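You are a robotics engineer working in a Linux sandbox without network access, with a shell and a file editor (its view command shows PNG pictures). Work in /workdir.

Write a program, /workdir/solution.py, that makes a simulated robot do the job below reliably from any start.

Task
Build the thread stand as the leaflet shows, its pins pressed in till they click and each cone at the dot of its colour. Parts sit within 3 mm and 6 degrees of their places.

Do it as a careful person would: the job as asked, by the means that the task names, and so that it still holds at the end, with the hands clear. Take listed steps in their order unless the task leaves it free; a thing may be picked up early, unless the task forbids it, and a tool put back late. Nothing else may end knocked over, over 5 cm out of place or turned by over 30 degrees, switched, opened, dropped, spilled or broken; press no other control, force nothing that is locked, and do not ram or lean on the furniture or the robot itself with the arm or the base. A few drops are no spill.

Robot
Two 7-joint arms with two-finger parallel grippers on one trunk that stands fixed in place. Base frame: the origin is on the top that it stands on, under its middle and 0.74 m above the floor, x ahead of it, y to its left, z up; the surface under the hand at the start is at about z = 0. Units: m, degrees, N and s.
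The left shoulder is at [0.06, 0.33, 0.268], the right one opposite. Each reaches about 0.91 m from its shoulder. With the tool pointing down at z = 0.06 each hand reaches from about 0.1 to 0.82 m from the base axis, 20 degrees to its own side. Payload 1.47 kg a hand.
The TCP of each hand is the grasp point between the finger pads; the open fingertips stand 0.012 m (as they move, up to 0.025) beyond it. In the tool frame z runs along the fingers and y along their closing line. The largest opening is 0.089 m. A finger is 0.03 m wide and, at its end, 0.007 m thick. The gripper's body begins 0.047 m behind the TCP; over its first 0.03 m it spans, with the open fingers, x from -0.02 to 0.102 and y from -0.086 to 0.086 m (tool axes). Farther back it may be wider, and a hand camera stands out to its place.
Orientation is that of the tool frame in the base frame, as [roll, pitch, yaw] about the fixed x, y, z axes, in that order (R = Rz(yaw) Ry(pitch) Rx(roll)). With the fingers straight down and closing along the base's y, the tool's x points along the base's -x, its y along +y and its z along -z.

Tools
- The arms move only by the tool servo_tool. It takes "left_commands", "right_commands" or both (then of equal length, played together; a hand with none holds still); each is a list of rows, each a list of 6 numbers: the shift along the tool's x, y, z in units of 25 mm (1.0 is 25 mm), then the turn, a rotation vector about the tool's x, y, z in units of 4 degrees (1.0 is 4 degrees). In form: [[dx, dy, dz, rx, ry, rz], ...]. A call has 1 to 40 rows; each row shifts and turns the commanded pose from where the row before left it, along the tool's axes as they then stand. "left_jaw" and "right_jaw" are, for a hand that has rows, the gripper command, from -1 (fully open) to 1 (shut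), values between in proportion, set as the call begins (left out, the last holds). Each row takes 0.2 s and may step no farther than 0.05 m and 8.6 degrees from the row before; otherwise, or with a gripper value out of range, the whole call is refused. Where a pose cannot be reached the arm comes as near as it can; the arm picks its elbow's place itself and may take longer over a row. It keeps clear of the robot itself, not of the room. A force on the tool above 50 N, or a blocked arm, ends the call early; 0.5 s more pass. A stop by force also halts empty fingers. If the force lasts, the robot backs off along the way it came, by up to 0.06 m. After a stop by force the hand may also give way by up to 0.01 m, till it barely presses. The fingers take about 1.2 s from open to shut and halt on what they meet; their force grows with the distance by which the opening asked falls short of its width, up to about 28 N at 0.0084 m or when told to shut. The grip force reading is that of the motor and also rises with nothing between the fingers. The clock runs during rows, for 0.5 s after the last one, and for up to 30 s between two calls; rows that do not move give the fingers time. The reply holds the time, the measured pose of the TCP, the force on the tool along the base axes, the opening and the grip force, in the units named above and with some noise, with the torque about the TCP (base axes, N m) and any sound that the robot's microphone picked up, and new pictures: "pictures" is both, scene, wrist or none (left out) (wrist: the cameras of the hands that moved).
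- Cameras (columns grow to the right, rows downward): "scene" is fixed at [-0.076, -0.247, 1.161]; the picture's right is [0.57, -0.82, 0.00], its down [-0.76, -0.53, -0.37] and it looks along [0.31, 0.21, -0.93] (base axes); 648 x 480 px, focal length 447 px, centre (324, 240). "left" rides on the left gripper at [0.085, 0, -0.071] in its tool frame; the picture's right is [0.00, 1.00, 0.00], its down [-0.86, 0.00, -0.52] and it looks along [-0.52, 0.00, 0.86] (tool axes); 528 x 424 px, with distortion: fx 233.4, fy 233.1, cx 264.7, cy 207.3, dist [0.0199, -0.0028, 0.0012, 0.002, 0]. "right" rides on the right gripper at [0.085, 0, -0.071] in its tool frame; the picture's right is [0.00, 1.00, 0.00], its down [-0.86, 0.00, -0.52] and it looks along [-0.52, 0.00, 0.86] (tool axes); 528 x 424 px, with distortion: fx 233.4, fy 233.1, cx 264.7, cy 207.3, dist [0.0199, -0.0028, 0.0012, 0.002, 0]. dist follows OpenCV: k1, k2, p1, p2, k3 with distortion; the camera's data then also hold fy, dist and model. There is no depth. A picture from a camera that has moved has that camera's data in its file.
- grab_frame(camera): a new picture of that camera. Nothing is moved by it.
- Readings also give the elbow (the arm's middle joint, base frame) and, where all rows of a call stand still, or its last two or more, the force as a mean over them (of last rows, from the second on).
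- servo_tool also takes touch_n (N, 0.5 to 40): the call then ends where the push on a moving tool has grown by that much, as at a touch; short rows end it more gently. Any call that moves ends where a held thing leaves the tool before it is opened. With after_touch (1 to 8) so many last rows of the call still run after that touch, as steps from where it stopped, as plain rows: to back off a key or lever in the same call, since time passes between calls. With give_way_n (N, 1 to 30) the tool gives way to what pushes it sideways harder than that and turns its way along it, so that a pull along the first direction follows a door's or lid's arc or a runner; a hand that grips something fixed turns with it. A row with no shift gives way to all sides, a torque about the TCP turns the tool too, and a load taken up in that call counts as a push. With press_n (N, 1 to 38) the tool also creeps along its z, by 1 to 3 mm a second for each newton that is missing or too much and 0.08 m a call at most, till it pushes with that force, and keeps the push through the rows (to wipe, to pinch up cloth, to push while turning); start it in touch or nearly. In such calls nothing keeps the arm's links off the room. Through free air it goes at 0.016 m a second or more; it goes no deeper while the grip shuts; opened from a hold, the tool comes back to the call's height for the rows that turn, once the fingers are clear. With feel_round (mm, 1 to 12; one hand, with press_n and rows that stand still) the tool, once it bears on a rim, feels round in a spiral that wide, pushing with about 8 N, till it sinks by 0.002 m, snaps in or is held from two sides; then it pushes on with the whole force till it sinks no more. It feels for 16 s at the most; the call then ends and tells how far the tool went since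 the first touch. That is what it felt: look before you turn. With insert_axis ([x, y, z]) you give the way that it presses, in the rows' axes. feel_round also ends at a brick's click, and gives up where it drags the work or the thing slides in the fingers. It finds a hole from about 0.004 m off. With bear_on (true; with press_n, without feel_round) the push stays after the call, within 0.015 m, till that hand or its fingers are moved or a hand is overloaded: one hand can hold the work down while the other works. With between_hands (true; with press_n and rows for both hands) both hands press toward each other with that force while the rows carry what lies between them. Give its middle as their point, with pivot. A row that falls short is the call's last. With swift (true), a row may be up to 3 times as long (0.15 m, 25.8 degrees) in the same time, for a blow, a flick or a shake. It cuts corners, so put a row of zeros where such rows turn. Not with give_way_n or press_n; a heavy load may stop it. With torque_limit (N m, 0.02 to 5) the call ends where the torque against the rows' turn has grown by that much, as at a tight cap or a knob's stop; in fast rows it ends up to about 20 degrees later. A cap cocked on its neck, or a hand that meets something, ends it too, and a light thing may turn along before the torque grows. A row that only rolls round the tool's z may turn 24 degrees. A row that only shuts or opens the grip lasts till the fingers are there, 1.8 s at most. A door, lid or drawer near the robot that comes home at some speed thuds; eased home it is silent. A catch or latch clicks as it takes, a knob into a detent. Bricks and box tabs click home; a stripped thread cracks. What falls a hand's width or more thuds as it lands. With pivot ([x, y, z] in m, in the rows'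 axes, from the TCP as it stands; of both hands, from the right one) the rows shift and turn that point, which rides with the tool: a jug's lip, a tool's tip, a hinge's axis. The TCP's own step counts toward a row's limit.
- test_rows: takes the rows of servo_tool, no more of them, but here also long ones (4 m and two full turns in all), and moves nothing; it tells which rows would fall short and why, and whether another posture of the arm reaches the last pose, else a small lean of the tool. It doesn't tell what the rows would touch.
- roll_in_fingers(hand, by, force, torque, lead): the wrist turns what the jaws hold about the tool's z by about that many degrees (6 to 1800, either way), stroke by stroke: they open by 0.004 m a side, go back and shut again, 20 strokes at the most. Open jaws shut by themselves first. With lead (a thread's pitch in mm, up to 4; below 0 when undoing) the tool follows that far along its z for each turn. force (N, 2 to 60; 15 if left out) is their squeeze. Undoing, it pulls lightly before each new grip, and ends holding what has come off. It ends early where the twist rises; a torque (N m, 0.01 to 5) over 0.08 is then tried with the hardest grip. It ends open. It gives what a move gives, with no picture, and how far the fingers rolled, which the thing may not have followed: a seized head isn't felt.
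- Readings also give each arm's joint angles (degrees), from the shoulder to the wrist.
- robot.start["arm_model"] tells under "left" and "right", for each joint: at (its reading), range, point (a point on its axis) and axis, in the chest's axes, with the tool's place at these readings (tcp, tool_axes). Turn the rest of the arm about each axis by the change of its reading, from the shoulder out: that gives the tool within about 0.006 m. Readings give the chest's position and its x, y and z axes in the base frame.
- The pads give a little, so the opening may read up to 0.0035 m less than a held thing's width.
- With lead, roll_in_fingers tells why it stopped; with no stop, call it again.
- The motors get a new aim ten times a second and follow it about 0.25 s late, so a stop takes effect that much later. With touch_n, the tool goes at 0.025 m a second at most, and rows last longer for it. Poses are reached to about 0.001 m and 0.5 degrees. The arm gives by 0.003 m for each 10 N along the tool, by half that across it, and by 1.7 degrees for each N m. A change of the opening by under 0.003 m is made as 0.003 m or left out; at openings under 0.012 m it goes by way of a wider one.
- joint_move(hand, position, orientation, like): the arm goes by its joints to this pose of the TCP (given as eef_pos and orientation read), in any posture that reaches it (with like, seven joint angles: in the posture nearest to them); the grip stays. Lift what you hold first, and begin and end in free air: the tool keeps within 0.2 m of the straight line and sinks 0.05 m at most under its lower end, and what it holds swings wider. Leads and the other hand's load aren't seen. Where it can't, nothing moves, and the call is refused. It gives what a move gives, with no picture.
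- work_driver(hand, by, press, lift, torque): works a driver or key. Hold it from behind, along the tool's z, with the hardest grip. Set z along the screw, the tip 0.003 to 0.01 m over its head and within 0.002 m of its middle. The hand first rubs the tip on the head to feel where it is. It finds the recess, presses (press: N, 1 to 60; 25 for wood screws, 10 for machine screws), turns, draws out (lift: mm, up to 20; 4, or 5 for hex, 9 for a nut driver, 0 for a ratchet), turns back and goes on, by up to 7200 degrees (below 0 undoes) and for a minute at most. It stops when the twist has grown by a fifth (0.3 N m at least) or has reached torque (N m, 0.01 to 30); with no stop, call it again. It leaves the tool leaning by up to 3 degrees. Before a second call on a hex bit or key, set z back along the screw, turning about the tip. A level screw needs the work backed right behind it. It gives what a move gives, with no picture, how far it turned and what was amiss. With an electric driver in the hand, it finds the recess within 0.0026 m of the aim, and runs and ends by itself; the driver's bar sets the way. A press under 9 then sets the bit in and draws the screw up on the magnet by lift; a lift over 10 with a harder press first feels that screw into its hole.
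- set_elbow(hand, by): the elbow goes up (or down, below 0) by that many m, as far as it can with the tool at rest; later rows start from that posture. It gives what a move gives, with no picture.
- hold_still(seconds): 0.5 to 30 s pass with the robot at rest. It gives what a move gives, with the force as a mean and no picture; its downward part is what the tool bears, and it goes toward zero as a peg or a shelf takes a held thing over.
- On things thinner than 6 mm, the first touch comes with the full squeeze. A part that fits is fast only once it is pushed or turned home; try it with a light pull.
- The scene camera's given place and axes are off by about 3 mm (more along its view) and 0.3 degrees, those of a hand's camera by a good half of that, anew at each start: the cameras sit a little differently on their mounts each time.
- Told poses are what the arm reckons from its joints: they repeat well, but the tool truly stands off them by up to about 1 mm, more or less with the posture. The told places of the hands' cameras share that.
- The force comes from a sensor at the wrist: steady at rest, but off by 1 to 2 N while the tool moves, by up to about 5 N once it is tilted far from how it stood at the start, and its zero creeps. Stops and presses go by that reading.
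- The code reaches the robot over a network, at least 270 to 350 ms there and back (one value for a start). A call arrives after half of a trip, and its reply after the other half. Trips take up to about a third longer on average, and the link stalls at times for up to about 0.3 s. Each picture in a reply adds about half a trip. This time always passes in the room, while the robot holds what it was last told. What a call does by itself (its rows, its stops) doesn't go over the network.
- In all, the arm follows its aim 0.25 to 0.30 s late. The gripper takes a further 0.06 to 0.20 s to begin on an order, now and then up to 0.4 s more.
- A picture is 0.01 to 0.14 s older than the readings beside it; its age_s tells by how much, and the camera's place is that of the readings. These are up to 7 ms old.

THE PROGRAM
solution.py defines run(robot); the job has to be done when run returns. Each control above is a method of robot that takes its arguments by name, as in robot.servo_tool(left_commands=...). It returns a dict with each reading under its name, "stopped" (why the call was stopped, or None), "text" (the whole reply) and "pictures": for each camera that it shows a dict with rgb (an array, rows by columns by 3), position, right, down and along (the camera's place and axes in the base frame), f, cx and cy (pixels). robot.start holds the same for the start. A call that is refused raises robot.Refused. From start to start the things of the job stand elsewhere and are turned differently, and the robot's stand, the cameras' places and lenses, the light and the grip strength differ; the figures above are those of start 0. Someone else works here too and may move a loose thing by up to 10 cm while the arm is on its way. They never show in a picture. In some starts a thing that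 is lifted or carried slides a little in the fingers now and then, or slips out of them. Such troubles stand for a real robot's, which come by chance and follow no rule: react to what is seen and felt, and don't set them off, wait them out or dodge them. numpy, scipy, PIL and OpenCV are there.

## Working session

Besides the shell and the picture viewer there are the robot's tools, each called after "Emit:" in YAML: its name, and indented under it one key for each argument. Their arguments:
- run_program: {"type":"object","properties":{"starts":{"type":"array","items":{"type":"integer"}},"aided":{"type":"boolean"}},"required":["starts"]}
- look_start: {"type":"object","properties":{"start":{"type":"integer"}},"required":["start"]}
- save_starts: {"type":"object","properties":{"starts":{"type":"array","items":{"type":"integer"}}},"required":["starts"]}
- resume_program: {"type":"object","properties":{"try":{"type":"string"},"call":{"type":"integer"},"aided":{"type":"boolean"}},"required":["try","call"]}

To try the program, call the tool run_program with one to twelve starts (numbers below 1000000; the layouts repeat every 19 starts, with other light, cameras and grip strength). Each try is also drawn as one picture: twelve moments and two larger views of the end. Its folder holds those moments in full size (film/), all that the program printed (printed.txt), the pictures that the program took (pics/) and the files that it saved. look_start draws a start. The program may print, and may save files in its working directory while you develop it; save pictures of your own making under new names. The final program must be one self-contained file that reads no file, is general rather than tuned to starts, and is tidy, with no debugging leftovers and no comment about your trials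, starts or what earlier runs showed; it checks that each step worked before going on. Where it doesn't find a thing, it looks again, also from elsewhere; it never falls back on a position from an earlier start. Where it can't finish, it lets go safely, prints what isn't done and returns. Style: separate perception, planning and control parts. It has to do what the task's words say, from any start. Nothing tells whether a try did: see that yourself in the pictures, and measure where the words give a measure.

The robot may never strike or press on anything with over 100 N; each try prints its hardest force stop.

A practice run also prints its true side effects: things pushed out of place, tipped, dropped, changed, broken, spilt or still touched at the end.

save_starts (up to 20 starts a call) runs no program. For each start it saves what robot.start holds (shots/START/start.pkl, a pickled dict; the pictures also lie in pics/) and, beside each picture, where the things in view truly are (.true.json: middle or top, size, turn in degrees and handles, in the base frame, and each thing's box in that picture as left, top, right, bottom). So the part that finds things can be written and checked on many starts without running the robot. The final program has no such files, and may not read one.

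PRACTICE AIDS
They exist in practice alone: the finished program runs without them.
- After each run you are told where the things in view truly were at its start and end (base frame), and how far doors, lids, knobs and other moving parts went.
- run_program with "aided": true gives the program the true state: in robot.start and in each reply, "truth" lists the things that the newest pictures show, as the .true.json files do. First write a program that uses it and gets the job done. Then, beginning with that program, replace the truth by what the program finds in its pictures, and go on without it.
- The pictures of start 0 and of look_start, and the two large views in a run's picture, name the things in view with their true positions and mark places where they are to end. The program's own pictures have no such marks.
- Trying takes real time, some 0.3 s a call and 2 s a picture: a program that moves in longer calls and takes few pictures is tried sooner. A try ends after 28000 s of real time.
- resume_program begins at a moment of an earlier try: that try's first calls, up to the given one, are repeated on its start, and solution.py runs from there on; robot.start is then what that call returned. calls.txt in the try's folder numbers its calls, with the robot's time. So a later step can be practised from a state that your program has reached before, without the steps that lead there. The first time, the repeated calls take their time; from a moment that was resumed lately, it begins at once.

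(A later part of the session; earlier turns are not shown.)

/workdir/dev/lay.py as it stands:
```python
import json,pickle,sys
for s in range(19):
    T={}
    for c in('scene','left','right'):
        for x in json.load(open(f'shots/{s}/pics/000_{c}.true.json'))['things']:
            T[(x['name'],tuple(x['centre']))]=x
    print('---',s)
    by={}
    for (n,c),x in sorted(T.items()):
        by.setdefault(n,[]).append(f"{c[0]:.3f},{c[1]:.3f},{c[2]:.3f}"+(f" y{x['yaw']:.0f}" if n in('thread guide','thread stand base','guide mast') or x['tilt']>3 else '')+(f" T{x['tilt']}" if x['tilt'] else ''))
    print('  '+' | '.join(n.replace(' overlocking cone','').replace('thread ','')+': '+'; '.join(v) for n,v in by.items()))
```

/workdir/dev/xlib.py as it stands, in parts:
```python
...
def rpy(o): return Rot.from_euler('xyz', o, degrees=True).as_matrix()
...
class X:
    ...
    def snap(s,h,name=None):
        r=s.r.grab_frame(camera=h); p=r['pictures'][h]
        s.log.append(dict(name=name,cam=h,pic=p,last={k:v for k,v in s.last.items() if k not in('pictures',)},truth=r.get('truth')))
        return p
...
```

View /workdir/view/a.png

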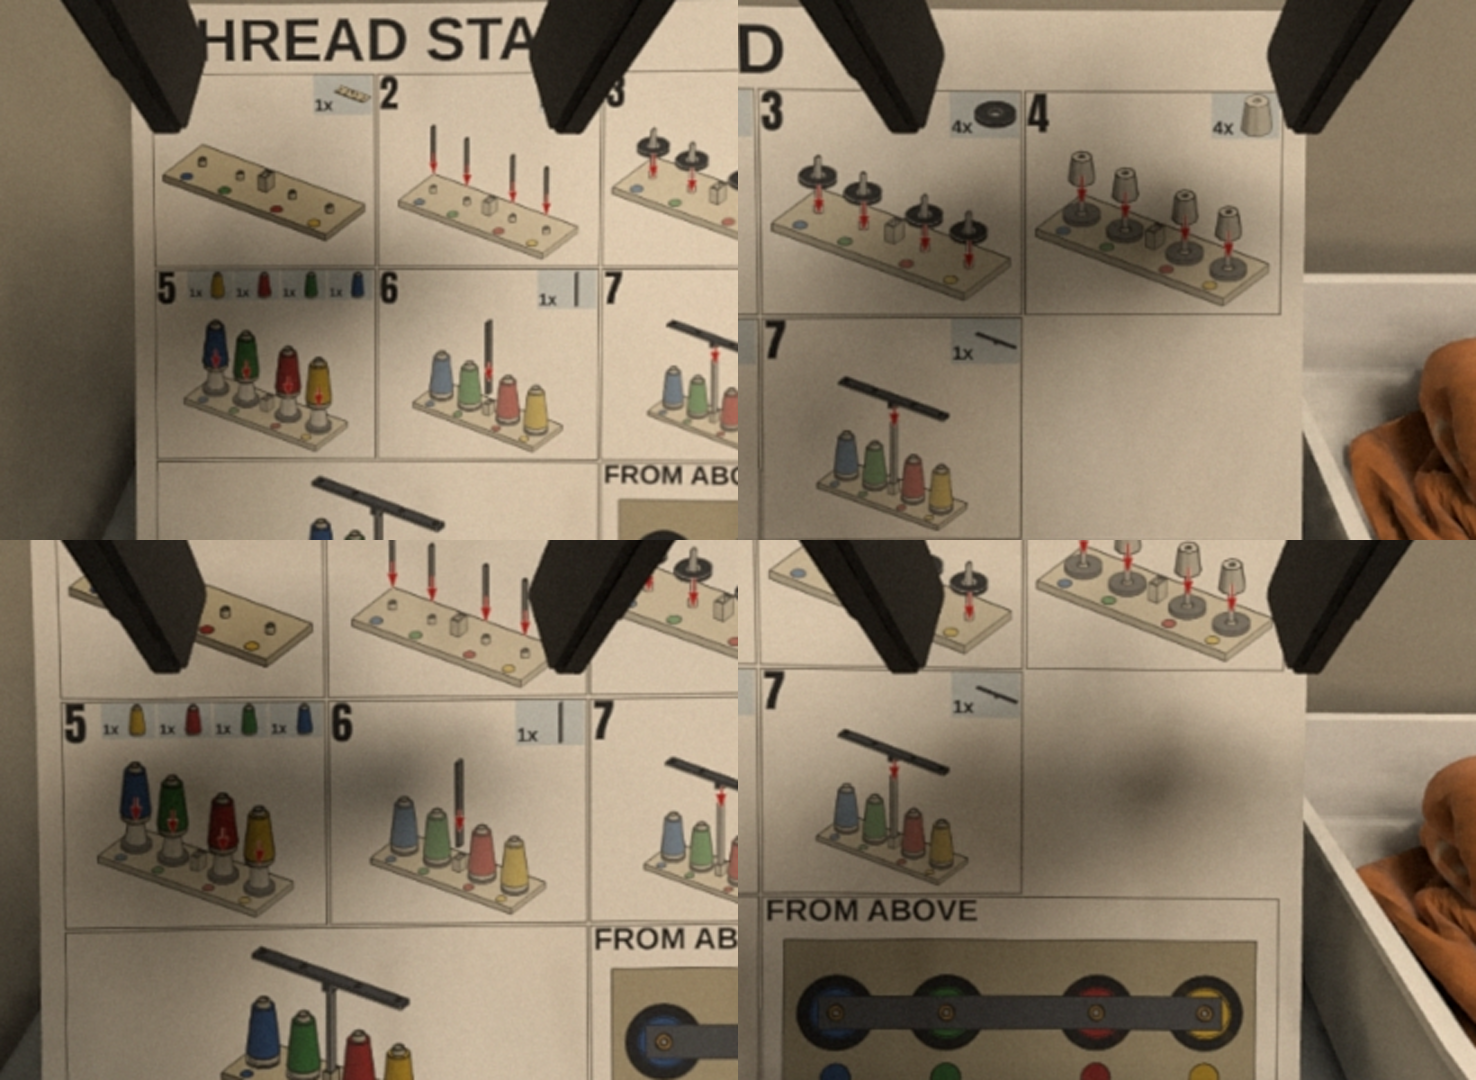

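```bash
cd /workdir; cat > dev/cam.py <<'E'
import numpy as np, cv2, pickle, json
def proj(p,P):
    P=np.asarray(P,float); d=P-p['position']
    z=d@p['along']; x=d@p['right']/z; y=d@p['down']/z
    if 'dist' in p:
        k1,k2,p1,p2,k3=p['dist']; r2=x*x+y*y; g=1+k1*r2+k2*r2*r2+k3*r2**3
        x,y=x*g+2*p1*x*y+p2*(r2+2*x*x), y*g+p1*(r2+2*y*y)+2*p2*x*y
        bad=r2>4
    else: bad=z<0
    u=p['f']*x+p['cx']; v=p.get('fy',p['f'])*y+p['cy']
    bad=bad|(z<=0)
    return np.stack([np.where(bad,-1e4,u),np.where(bad,-1e4,v)],-1)
def ortho(p,z,x0,x1,y0,y1,res):
    xs=np.arange(x1,x0,-res); ys=np.arange(y1,y0,-res)
    P=np.stack(list(np.meshgrid(xs,ys,indexing='ij'))+[np.full((len(xs),len(ys)),z)],-1)
    uv=proj(p,P).astype(np.float32)
    return cv2.remap(p['rgb'],uv[...,0],uv[...,1],cv2.INTER_CUBIC)
def start(s): return pickle.load(open(f'/workdir/shots/{s}/start.pkl','rb'))
def truth(s):
    T={}
    for c in('scene','left','right'):
        for x in json.load(open(f'/workdir/shots/{s}/pics/000_{c}.true.json'))['things']:
            T[(x['name'],tuple(x['centre']))]=x
    return list(T.values())
E
python3 - <<'E'
import sys; sys.path.insert(0,'/workdir/dev')
from cam import *
ims=[]
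for s in range(19):
    d=start(s); p=d['pictures']['left']
    print(s,d['left_joint angles'],d['left_elbow'],d['right_joint angles'],d['right_elbow'],p['f'],p['cx'],p['cy'],p['dist'],d['pictures']['right']['f'],d['pictures']['right']['cx'])
for s in (0,1,3,4,7,8,13,16):
    d=start(s); im=ortho(d['pictures']['left'],0,0.1,0.8,0,0.9,0.0025)[:,:,::-1].copy()
    for y in np.arange(0,0.9,0.1):
        u=int((0.9-y)/0.0025); cv2.line(im,(u,0),(u,280),(0,255,255),1); cv2.putText(im,'%.1f'%y,(u+1,275),0,0.35,(0,0,255))
    cv2.putText(im,str(s),(5,25),0,1,(0,255,255),2); ims.append(im)
cv2.imwrite('/workdir/view/a.png',np.vstack([np.hstack(ims[:4]),np.hstack(ims[4:])]))
E
```

```text
0 [59.7, -34.9, -32.9, 121.7, -18.1, 88.7, -147.8] [0.019, 0.458, 0.5339] [25.9, -2.4, 5.8, 112.2, 0.2, 70.2, -148.4] [0.094, -0.3079, 0.5632] 233.4 264.7 207.3 [ 0.0199 -0.0028  0.0012  0.002   0.    ] 233.4 264.7
1 [48.0, -23.1, -23.9, 122.4, -9.2, 79.0, -152.5] [0.029, 0.3974, 0.5558] [45.1, -14.8, -6.9, 113.1, -1.8, 81.5, -141.3] [0.047, -0.352, 0.5651] 233.4 264.7 207.3 [ 0.0199 -0.0028  0.0012  0.002   0.    ] 233.4 264.7
2 [36.4, -25.6, -16.4, 125.9, -7.1, 78.9, -157.1] [0.0028, 0.39, 0.5541] [52.0, -9.2, -23.8, 123.5, -4.1, 65.0, -149.9] [0.0771, -0.3427, 0.5652] 233.4 264.7 207.3 [ 0.0199 -0.0028  0.0012  0.002   0.    ] 233.4 264.7
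3 [45.0, -27.0, -11.9, 126.7, -5.4, 79.8, -144.7] [0.0061, 0.399, 0.552] [61.6, -26.5, -23.7, 124.1, -10.5, 80.4, -138.1] [0.037, -0.4171, 0.552] 233.4 264.7 207.3 [ 0.0199 -0.0028  0.0012  0.002   0.    ] 233.4 264.7
4 [-67.1, -20.5, 40.0, 120.2, 13.4, 76.2, 147.8] [0.066, 0.257, 0.5569] [47.4, 6.9, 3.5, 93.4, -0.4, 79.7, -129.0] [0.116, -0.264, 0.553] 233.4 264.7 207.3 [ 0.0199 -0.0028  0.0012  0.002   0.    ] 233.4 264.7
5 [52.5, -31.4, -29.6, 128.4, -15.1, 79.9, -150.6] [0.012, 0.4357, 0.542] [35.9, -10.2, 3.5, 119.3, 0.6, 70.9, -140.9] [0.058, -0.328, 0.566] 233.4 264.7 207.3 [ 0.0199 -0.0028  0.0012  0.002   0.    ] 233.4 264.7
6 [45.6, -28.3, -12.6, 126.1, -6.0, 81.7, -144.6] [0.003, 0.4047, 0.5499] [82.7, -23.2, -51.2, 123.8, -18.8, 72.2, -140.1] [0.0899, -0.42, 0.5499] 233.4 264.7 207.3 [ 0.0199 -0.0028  0.0012  0.002   0.    ] 233.4 264.7
7 [66.2, -44.9, -36.5, 124.9, -24.9, 93.4, -143.0] [0.018, 0.504, 0.505] [35.6, -10.2, 3.9, 112.0, 0.7, 78.2, -140.7] [0.057, -0.3271, 0.5661] 233.4 264.7 207.3 [ 0.0199 -0.0028  0.0012  0.002   0.    ] 233.4 264.7
8 [-55.8, -31.1, 20.2, 123.1, 10.3, 86.4, 141.0] [0.0141, 0.229, 0.544] [43.4, 2.0, 4.1, 104.8, -0.2, 73.2, -132.4] [0.1029, -0.2839, 0.5591] 233.4 264.7 207.3 [ 0.0199 -0.0028  0.0012  0.002   0.    ] 233.4 264.7
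9 [-63.2, -23.9, 28.4, 125.8, 11.4, 75.8, 140.2] [0.0481, 0.2507, 0.5549] [40.5, 16.1, 4.6, 90.6, -1.3, 73.3, -134.7] [0.157, -0.2409, 0.535] 233.4 264.7 207.3 [ 0.0199 -0.0028  0.0012  0.002   0.    ] 233.4 264.7
10 [-36.5, -29.5, 17.6, 125.1, 8.5, 83.4, 157.8] [-0.0111, 0.2571, 0.548] [26.6, 17.4, 15.2, 91.8, -4.6, 71.4, -137.4] [0.1751, -0.2571, 0.5319] 233.4 264.7 207.3 [ 0.0199 -0.0028  0.0012  0.002   0.    ] 233.4 264.7
11 [61.3, -25.4, -23.2, 122.3, -9.8, 81.5, -138.4] [0.0388, 0.412, 0.5531] [78.6, -34.6, -45.4, 121.8, -24.0, 84.5, -138.8] [0.0701, -0.471, 0.5301] 233.4 264.7 207.3 [ 0.0199 -0.0028  0.0012  0.002   0.    ] 233.4 264.7
12 [-54.5, -38.5, 36.1, 132.8, 21.9, 80.5, 151.4] [-0.001, 0.1909, 0.524] [-72.4, 48.2, 102.6, 100.5, -46.7, 92.2, -146.1] [0.1731, -0.515, 0.472] 233.4 264.7 207.3 [ 0.0199 -0.0028  0.0012  0.002   0.    ] 233.4 264.7
13 [43.9, -16.2, -6.7, 120.4, -1.9, 75.7, -142.1] [0.0419, 0.3558, 0.5641] [61.3, -32.4, -24.5, 126.6, -12.9, 83.6, -138.3] [0.0231, -0.443, 0.541] 233.4 264.7 207.3 [ 0.0199 -0.0028  0.0012  0.002   0.    ] 233.4 264.7
14 [48.5, -33.7, -28.4, 133.8, -15.8, 77.1, -152.2] [-0.004, 0.44, 0.537] [36.5, -8.3, 4.2, 109.8, 0.6, 78.5, -139.5] [0.0651, -0.321, 0.566] 233.4 264.7 207.3 [ 0.0199 -0.0028  0.0012  0.002   0.    ] 233.4 264.7
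15 [-49.7, -26.9, 13.4, 121.3, 6.0, 85.0, 141.8] [0.0129, 0.2559, 0.5521] [34.2, 11.4, 8.1, 87.7, -1.6, 81.0, -137.6] [0.1463, -0.2631, 0.545] 233.4 264.7 207.3 [ 0.0199 -0.0028  0.0012  0.002   0.    ] 233.4 264.7
16 [32.1, -19.3, 1.8, 121.9, 0.6, 77.4, -146.3] [0.0192, 0.354, 0.562] [78.0, -35.5, -48.7, 130.7, -26.7, 76.1, -137.9] [0.0691, -0.477, 0.5271] 233.4 264.7 207.3 [ 0.0199 -0.0028  0.0012  0.002   0.    ] 233.4 264.7
17 [30.7, -14.0, -7.0, 126.8, -1.9, 67.2, -155.4] [0.0462, 0.3459, 0.5651] [85.3, -49.1, -51.4, 120.7, -36.3, 94.1, -137.0] [0.0839, -0.5329, 0.485] 233.4 264.7 207.3 [ 0.0199 -0.0028  0.0012  0.002   0.    ] 233.4 264.7
18 [31.5, -30.7, -15.6, 133.6, -8.1, 76.3, -160.0] [-0.0229, 0.3972, 0.5461] [62.4, -22.1, -23.4, 120.3, -8.7, 80.3, -137.9] [0.0482, -0.398, 0.5582] 233.4 264.7 207.3 [ 0.0199 -0.0028  0.0012  0.002   0.    ] 233.4 264.7
```

View /workdir/view/a.png

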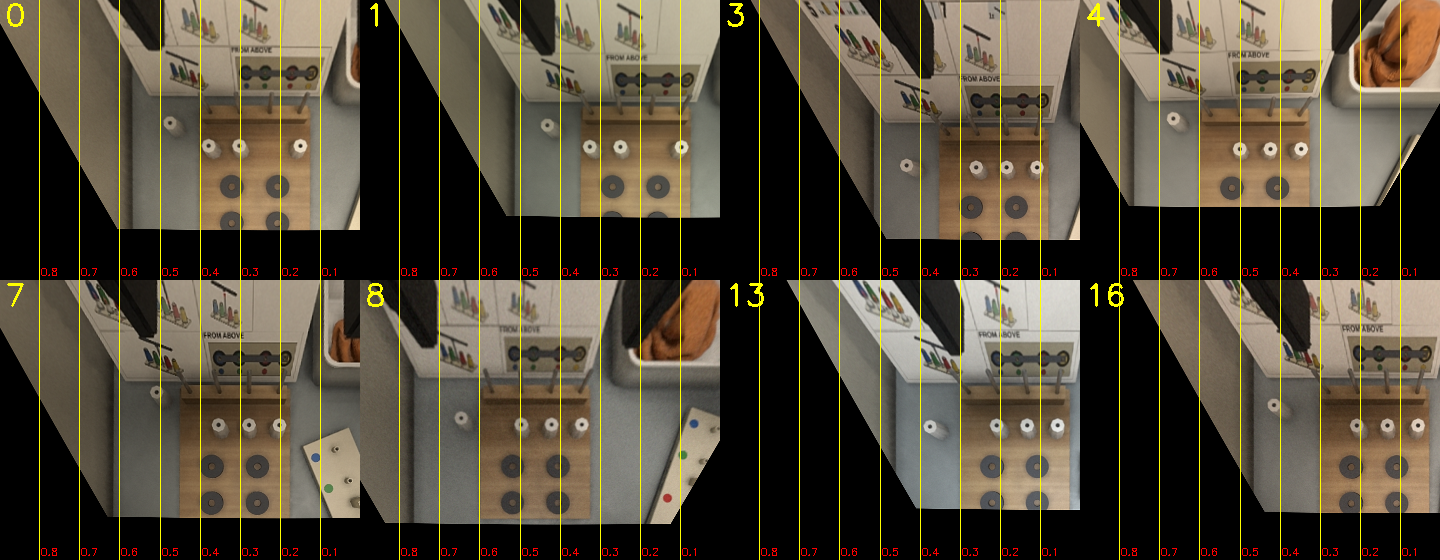

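```bash
cd /workdir; cat > dev/kin0.py <<'E'
import numpy as np
SIGN={'left':np.array([-1,1,-1,-1,-1,1,-1.]),'right':np.array([1,1,1,-1,1,1,1.])}
OFF=np.array([0,0,0,180,0,0,0.])
SH={'left':np.array([0.06,0.33,0.268]),'right':np.array([0.06,-0.33,0.268])}
def toq(h,read): return np.radians(SIGN[h]*np.array(read)+OFF)
def toread(h,q): return (np.degrees(q)-OFF)*SIGN[h]
def rz(a):
    c,s=np.cos(a),np.sin(a); o=np.zeros(np.shape(a)+(3,3)); o[...,0,0]=o[...,1,1]=c; o[...,0,1]=-s; o[...,1,0]=s; o[...,2,2]=1; return o
def ry(a):
    c,s=np.cos(a),np.sin(a); o=np.zeros(np.shape(a)+(3,3)); o[...,0,0]=o[...,2,2]=c; o[...,0,2]=s; o[...,2,0]=-s; o[...,1,1]=1; return o
FLIP=np.diag([1.,-1,-1])
def frames(h,q):
    q=np.asarray(q); S=np.broadcast_to(SH[h],q.shape[:-1]+(3,))
    R1=rz(q[...,0]); R2=R1@ry(q[...,1]); R3=R2@rz(q[...,2]); E=S+R3@np.array([0.0525,0,0.293])
    R4=R3@ry(-q[...,3]); W=E+R4@np.array([0.0775,0,-0.3425]); R5=R4@rz(-q[...,4]); R6=R5@ry(q[...,5])
    T=W+R6@np.array([0.076,0,-0.247]); R7=R6@rz(-q[...,6])@FLIP
    return [(S,R1),(S,R2),(E,R3),(E,R4),(W,R5),(W,R6),(T,R7)]
E
python3 - <<'E'
import sys; sys.path.insert(0,'/workdir/dev')
from cam import *; from kin0 import *; from xlib import rpy
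from scipy.spatial.transform import Rotation as Rot
for s in range(0,19,3):
    d=start(s)
    for h in('left','right'):
        F=frames(h,toq(h,d[h+'_joint angles'])); T,R=F[-1]
        print(s,h,np.round((T-d[h+'_eef_pos'])*1e3,1),np.round(np.degrees(Rot.from_matrix(R.T@rpy(d[h+'_orientation'])).as_rotvec()),2),np.round((F[2][0]-d[h+'_elbow'])*1e3,1))
E
```

```text
0 left [0.2 0.5 0.2] [-0.02  0.02  0.13] [-0.7 -0.1 -0.4]
0 right [-0.  -0.3 -0.3] [-0.05  0.02  0.03] [-0.4  0.1 -0.3]
3 left [-0.3 -0.1  0. ] [-0.07  0.   -0.02] [-0.1  0.3  0.4]
3 right [0.3 0.5 0.3] [ 0.01  0.06 -0.01] [-0.2 -0.1 -0.3]
6 left [-0.1 -0.  -0.3] [ 0.02 -0.03  0.06] [-0.4  0.3  0.4]
6 right [0.  0.2 0.3] [ 0.09 -0.03  0.03] [-0.1  0.3  0.4]
9 left [-0.3 -0.   0. ] [0.03 0.04 0.03] [-0.3 -0.2 -0.3]
9 right [-0.4  0.4 -0. ] [0.06 0.02 0.09] [ 0.3 -0.5 -0. ]
12 left [ 0.2 -0.   0.2] [-0.    0.06 -0.07] [-0.5 -0.3 -0.3]
12 right [ 0.1 -0.2 -0.5] [ 0.02 -0.01 -0.1 ] [-0.5 -0.4 -0.2]
15 left [ 0.2  0.3 -0.2] [ 0.03 -0.03  0.03] [ 0.1 -0.1  0.3]
15 right [-0.   0.1 -0.3] [ 0.02  0.   -0.01] [-0.4  0.4 -0.1]
18 left [-0.3  0.4  0.1] [-0.02 -0.01  0.07] [-0.2  0.3 -0.3]
18 right [ 0.  -0.2 -0.5] [-0.02 -0.05  0.04] [-0.1  0.2 -0.6]
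```

```bash
cd /workdir; cat > dev/hull.py <<'E'
import sys; sys.path.insert(0,'/workdir/dev')
from cam import *; from kin0 import *
CAPS=[(0,(0,0,-0.22),(0,0,0),0.05),(0,(0,0,0),(0,0.02,0),0.048),
 (1,(0,0.075,0),(0,0.075,0.10),0.048),(1,(0,0.075,0.10),(0,0,0.13),0.048),(1,(0,0,0.12),(0,0,0.19),0.046),
 (2,(-0.0525,0,-0.1),(0,0,0),0.046),(2,(0,-0.02,0),(0,0.01,0),0.046),
 (3,(0,-0.06,0),(0.0775,-0.06,-0.08),0.044),(3,(0.0775,-0.06,-0.08),(0.0775,0,-0.12),0.044),(3,(0.0775,0,-0.12),(0.0775,0,-0.18),0.042),
 (4,(0,0,0.16),(0,0,0.12),0.04),(4,(0,0,0.12),(0,0.06,0.05),0.035),(4,(0,0.06,0.05),(0,0.06,0),0.035),
 (5,(0,0,0),(0.076,0,0),0.04),(5,(0.076,0,0),(0.076,0,-0.097),0.04),
 (6,(0,0,-0.15),(0,0,-0.1),0.038)]
def draw(s,caps,sc=1.5,pic=None,read=None):
    d=start(s); p=d['pictures']['scene']; im=cv2.resize(p['rgb'][:,:,::-1],None,fx=sc,fy=sc,interpolation=cv2.INTER_CUBIC)
    for h in('left','right'):
        F=frames(h,toq(h,d[h+'_joint angles']))
        for k in range(7):
            m=np.zeros(im.shape[:2],np.uint8)
            for l,a,b,r in caps:
                if l!=k: continue
                o,R=F[l]
                for t in np.linspace(0,1,12):
                    c=o+R@(np.array(a)*(1-t)+np.array(b)*t); v=c-p['position']; D=np.linalg.norm(v); v=v/D
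                    e1=np.cross(v,[0,0,1.]); e1/=np.linalg.norm(e1); e2=np.cross(v,e1); an=np.linspace(0,6.28,24)[:,None]
                    uv=proj(p,c+r*(e1*np.cos(an)+e2*np.sin(an)))
                    if uv.min()>-5000: cv2.fillConvexPoly(m,(uv*sc).astype(np.int32),1)
            cs,_=cv2.findContours(m,cv2.RETR_EXTERNAL,cv2.CHAIN_APPROX_NONE)
            cv2.drawContours(im,cs,-1,[(0,0,255),(0,200,0),(255,0,0),(0,200,255),(255,0,255),(255,200,0),(0,100,255)][k],1)
    return im
if __name__=='__main__':
    ims=[draw(s,CAPS,1.15) for s in (0,9,6,17)]
    cv2.imwrite('/workdir/view/a.png',np.vstack([np.hstack(ims[:2]),np.hstack(ims[2:])]))
E
python3 dev/hull.py
```

```text
(no output)
```

View /workdir/view/a.png

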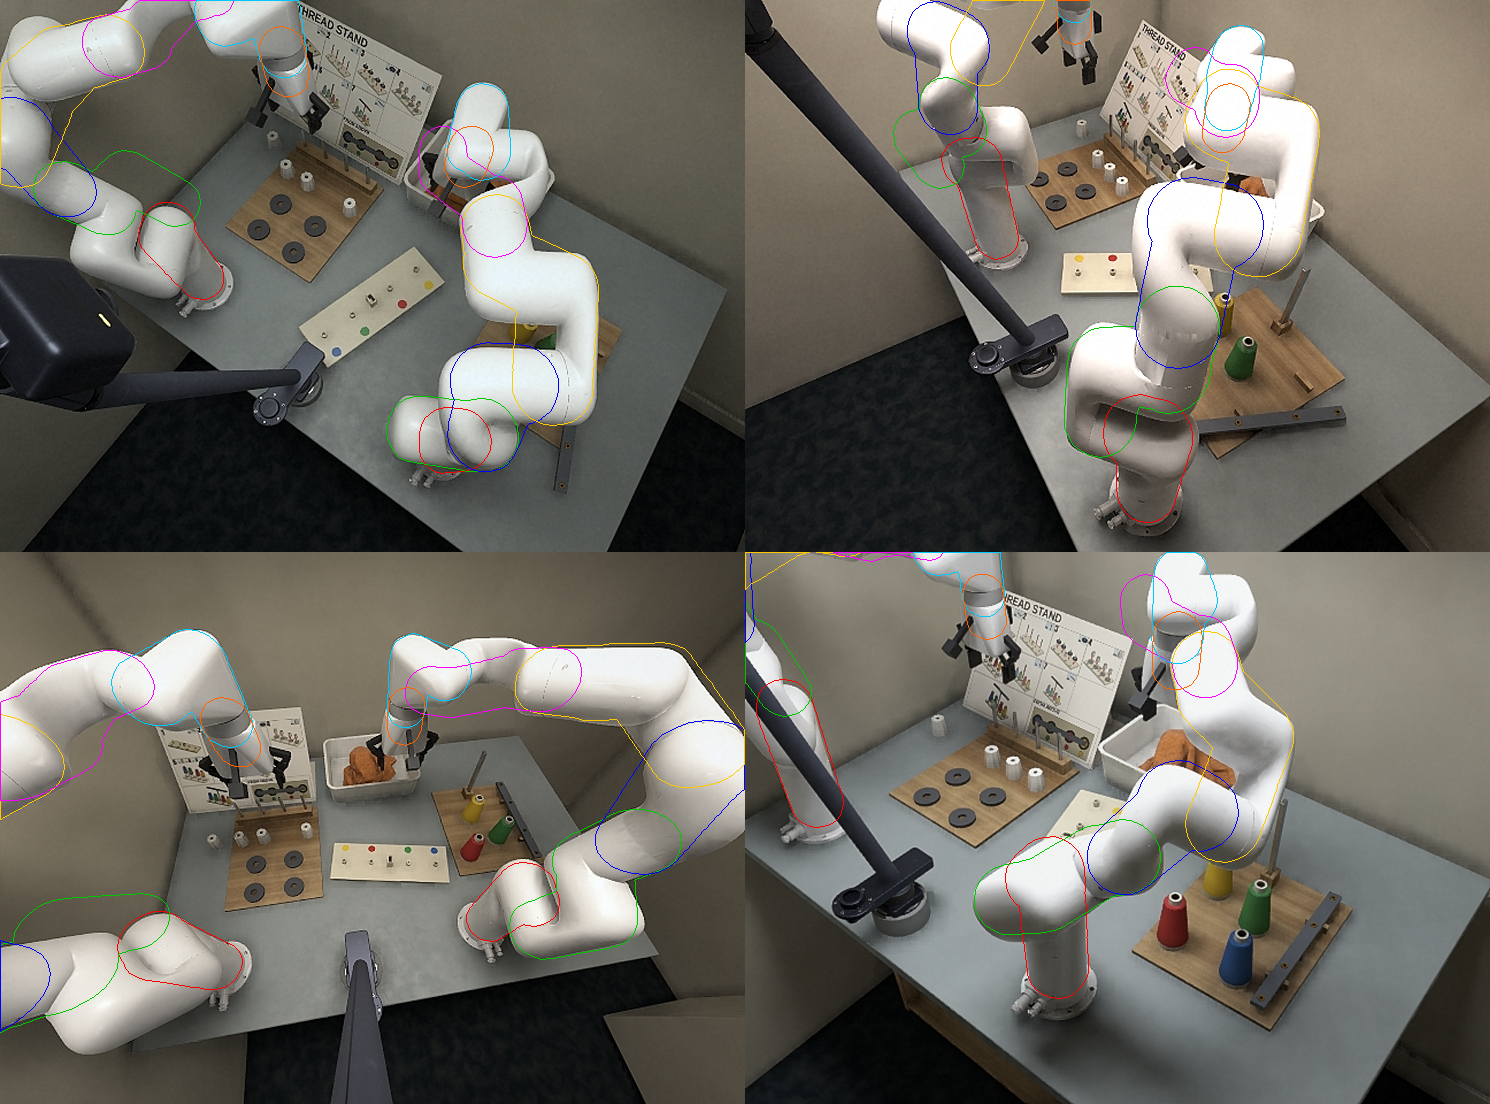

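```bash
cd /workdir; python3 - <<'E'
import re
s=open('dev/hull.py').read()
a=s.index('CAPS=['); b=s.index('def draw')
s=s[:a]+'''CAPS=[(0,(0,0,-0.22),(0,0,0),0.05),
 (1,(0,0,0),(0,0.075,0),0.05),(1,(0,0.075,0),(0,0.075,0.11),0.048),(1,(0,0.075,0.11),(0,0,0.115),0.05),(1,(0,0,0.115),(0,0,0.19),0.048),
 (2,(-0.0525,0,-0.1),(0,0.015,0),0.047),(2,(0,-0.06,0),(0,0.015,0),0.048),
 (3,(0,-0.078,0),(0.0775,-0.07,-0.085),0.047),(3,(0.0775,-0.07,-0.085),(0.0775,0,-0.09),0.047),(3,(0.0775,0,-0.09),(0.0775,0,-0.18),0.044),
 (4,(0,0,0.16),(0,-0.055,0.08),0.038),(4,(0,-0.055,0.08),(0,-0.065,0),0.036),(4,(0,-0.065,0),(0,0,0),0.04),
 (5,(0,0,0),(0.076,0,0),0.042),(5,(0.076,0,0),(0.076,0,-0.097),0.042),(5,(0,0,0),(0.076,0,-0.04),0.04),
 (6,(0,0,-0.15),(0,0,-0.1),0.038)]
'''+s[b:]
s=s.replace("c=o+R@(np.array(a)*(1-t)+np.array(b)*t)","c=o+R@((np.array(a)*(1-t)+np.array(b)*t)*[1,-1 if h=='left' else 1,1])").replace("(0,9,6,17)","(4,9,1,18)")
open('dev/hull.py','w').write(s)
E
python3 dev/hull.py
```

```text
(no output)
```

View /workdir/view/a.png

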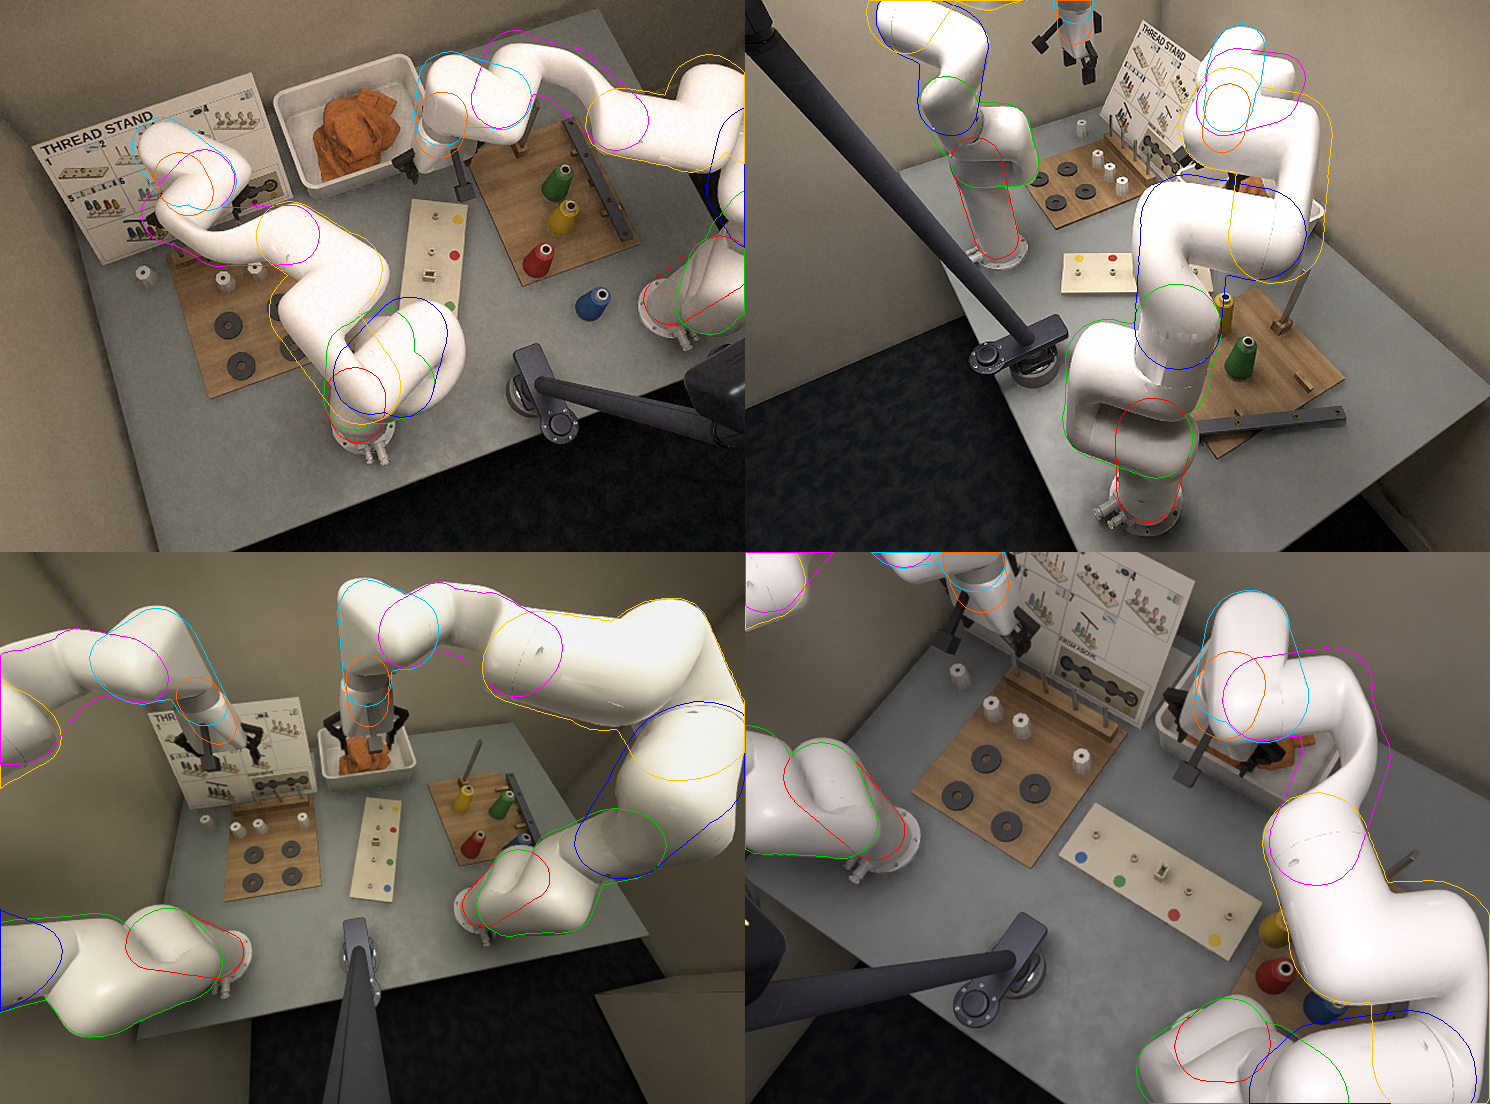

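```bash
cd /workdir
cat > dev/p1_geom.py <<'E'
import itertools
from dataclasses import dataclass, field

import cv2
import numpy as np
from scipy import ndimage
from scipy.optimize import least_squares
from scipy.spatial.transform import Rotation

# =====================================================================================
# Geometry helpers
# =====================================================================================

EX, EY, EZ = np.eye(3)
FLIP = np.diag([1.0, -1.0, -1.0])
HANDS = ("left", "right")


def vec(*values):
    return np.array(values, float)


def unit(v):
    v = np.asarray(v, float)
    return v / np.maximum(np.linalg.norm(v, axis=-1, keepdims=True), 1e-12)


def norm(v):
    return float(np.linalg.norm(v))


def _turn(angle, i, j):
    c, s = np.cos(angle), np.sin(angle)
    out = np.zeros(np.shape(angle) + (3, 3))
    out[..., 3 - i - j, 3 - i - j] = 1
    out[..., i, i] = out[..., j, j] = c
    out[..., j, i], out[..., i, j] = s, -s
    return out


def rot_x(angle):
    return _turn(angle, 1, 2)


def rot_y(angle):
    return _turn(angle, 2, 0)


def rot_z(angle):
    return _turn(angle, 0, 1)


def rot_of(rotvec):
    return cv2.Rodrigues(np.asarray(rotvec, float))[0]


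def rotvec_of(matrix):
    return Rotation.from_matrix(matrix).as_rotvec()


def rot_between(a, b):
    """The smallest rotation that takes direction a to direction b."""
    axis = np.cross(unit(a), unit(b))
    if norm(axis) < 1e-9 and np.dot(a, b) < 0:
        return rot_of(np.pi * unit(np.cross(a, EX if abs(unit(a)[0]) < 0.9 else EY)))
    return rot_of(unit(axis) * np.arctan2(norm(axis), unit(a) @ unit(b)))


def angle_between(a, b):
    return float(np.degrees(np.arccos(np.clip(unit(a) @ unit(b), -1, 1))))


class Pose:
    """A rigid placement: position p and rotation matrix R."""

    def __init__(self, p=(0, 0, 0), R=None):
        self.p = np.array(p, float)
        self.R = np.eye(3) if R is None else np.array(R, float)

    def __matmul__(self, other):
        if isinstance(other, Pose):
            return Pose(self.p + self.R @ other.p, self.R @ other.R)
        return np.asarray(other, float) @ self.R.T + self.p

    def inv(self):
        return Pose(-self.R.T @ self.p, self.R.T)

    def shifted(self, d):
        return Pose(self.p + d, self.R)

    def raised(self, dz):
        return self.shifted(EZ * dz)

    def toward(self, other, t):
        turn = rot_of(t * rotvec_of(self.R.T @ other.R))
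        return Pose(self.p + t * (other.p - self.p), self.R @ turn)

    def turn_to(self, other):
        return np.degrees(norm(rotvec_of(self.R.T @ other.R)))

    @property
    def axis(self):
        return self.R[:, 2]

    @property
    def yaw(self):
        return float(np.arctan2(self.R[1, 0], self.R[0, 0]))


def tool_down(heading, lean=0.0):
    """Tool orientation with the camera on the side `heading` (degrees about z).

    A positive lean tips the hand away from that side, which lifts the camera."""
    return rot_z(np.radians(heading)) @ FLIP @ rot_y(np.radians(lean))


E
python3 - <<'E'
import sys; sys.path.insert(0,'/workdir/dev')
from hull import *
for r in ([75.5,-21.1,-80.9,123.3,-30.2,35.0,-168.6],[86.7,-21.0,-93.2,128.3,-36.7,26.2,-162.8],[102.1,-23.7,-100.2,115.4,-28.0,58.1,-165.9],[59.7, -34.9, -32.9, 121.7, -18.1, 88.7, -147.8]):
    F=frames('left',toq('left',r))
    print(max((round((F[l][0]+F[l][1]@(np.array(c)*[1,-1,1]))[1]+rr,3),l,c) for l,a,b,rr in CAPS for c in (a,b)))
for s in range(19):
    d=start(s); F=frames('left',toq('left',d['left_joint angles']))
    pads=[t['centre'][1] for t in truth(s) if t['name']=='felt pad']
    print(s,max(round((F[l][0]+F[l][1]@(np.array(c)*[1,-1,1]))[1]+rr,3) for l,a,b,rr in CAPS for c in (a,b)), round((max(pads)+min(pads))/2+0.3,3),end=' | ')
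# pole overlay
P=[((0.03,0,0),(0.03,0,0.1),0.05),((-0.06,0,0.11),(0.08,0,0.11),0.035),((0.03,0,0.1),(-0.17,0,0.75),0.025),((-0.15,0,0.8),(-0.15,0,0.8),0.1)]
ims=[]
for s in (0,10,9,4):
    p=start(s)['pictures']['scene']; im=p['rgb'][:,:,::-1].copy()
    for a,b,r in P:
        for t in np.linspace(0,1,6):
            c=np.array(a)*(1-t)+np.array(b)*t; uv=proj(p,c); D=(c-p['position'])@p['along']
            if D>0: cv2.circle(im,tuple(int(v) for v in uv),int(r/D*p['f']),(0,255,255),1)
    for x in (0.78,-0.15):
        cv2.polylines(im,[proj(p,[[x,y,0] for y in np.linspace(-0.8,0.5,20)]).astype(np.int32)],False,(0,0,255))
    ims.append(im)
cv2.imwrite('/workdir/view/a.png',np.vstack([np.hstack(ims[:2]),np.hstack(ims[2:])]))
E
```

```text
(np.float64(0.568), 3, (0.0775, -0.07, -0.085))
(np.float64(0.568), 3, (0.0775, -0.07, -0.085))
(np.float64(0.562), 3, (0.0775, -0.07, -0.085))
(np.float64(0.568), 3, (0, -0.078, 0))
0 0.568 0.565 | 1 0.513 0.515 | 2 0.509 0.565 | 3 0.51 0.515 | 4 0.524 0.765 | 5 0.55 0.565 | 6 0.516 0.515 | 7 0.607 0.615 | 8 0.527 0.765 | 9 0.553 0.765 | 10 0.478 0.615 | 11 0.518 0.515 | 12 0.429 0.615 | 13 0.465 0.465 | 14 0.555 0.615 | 15 0.556 0.765 | 16 0.466 0.465 | 17 0.464 0.463 | 18 0.518 0.515 | 
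```

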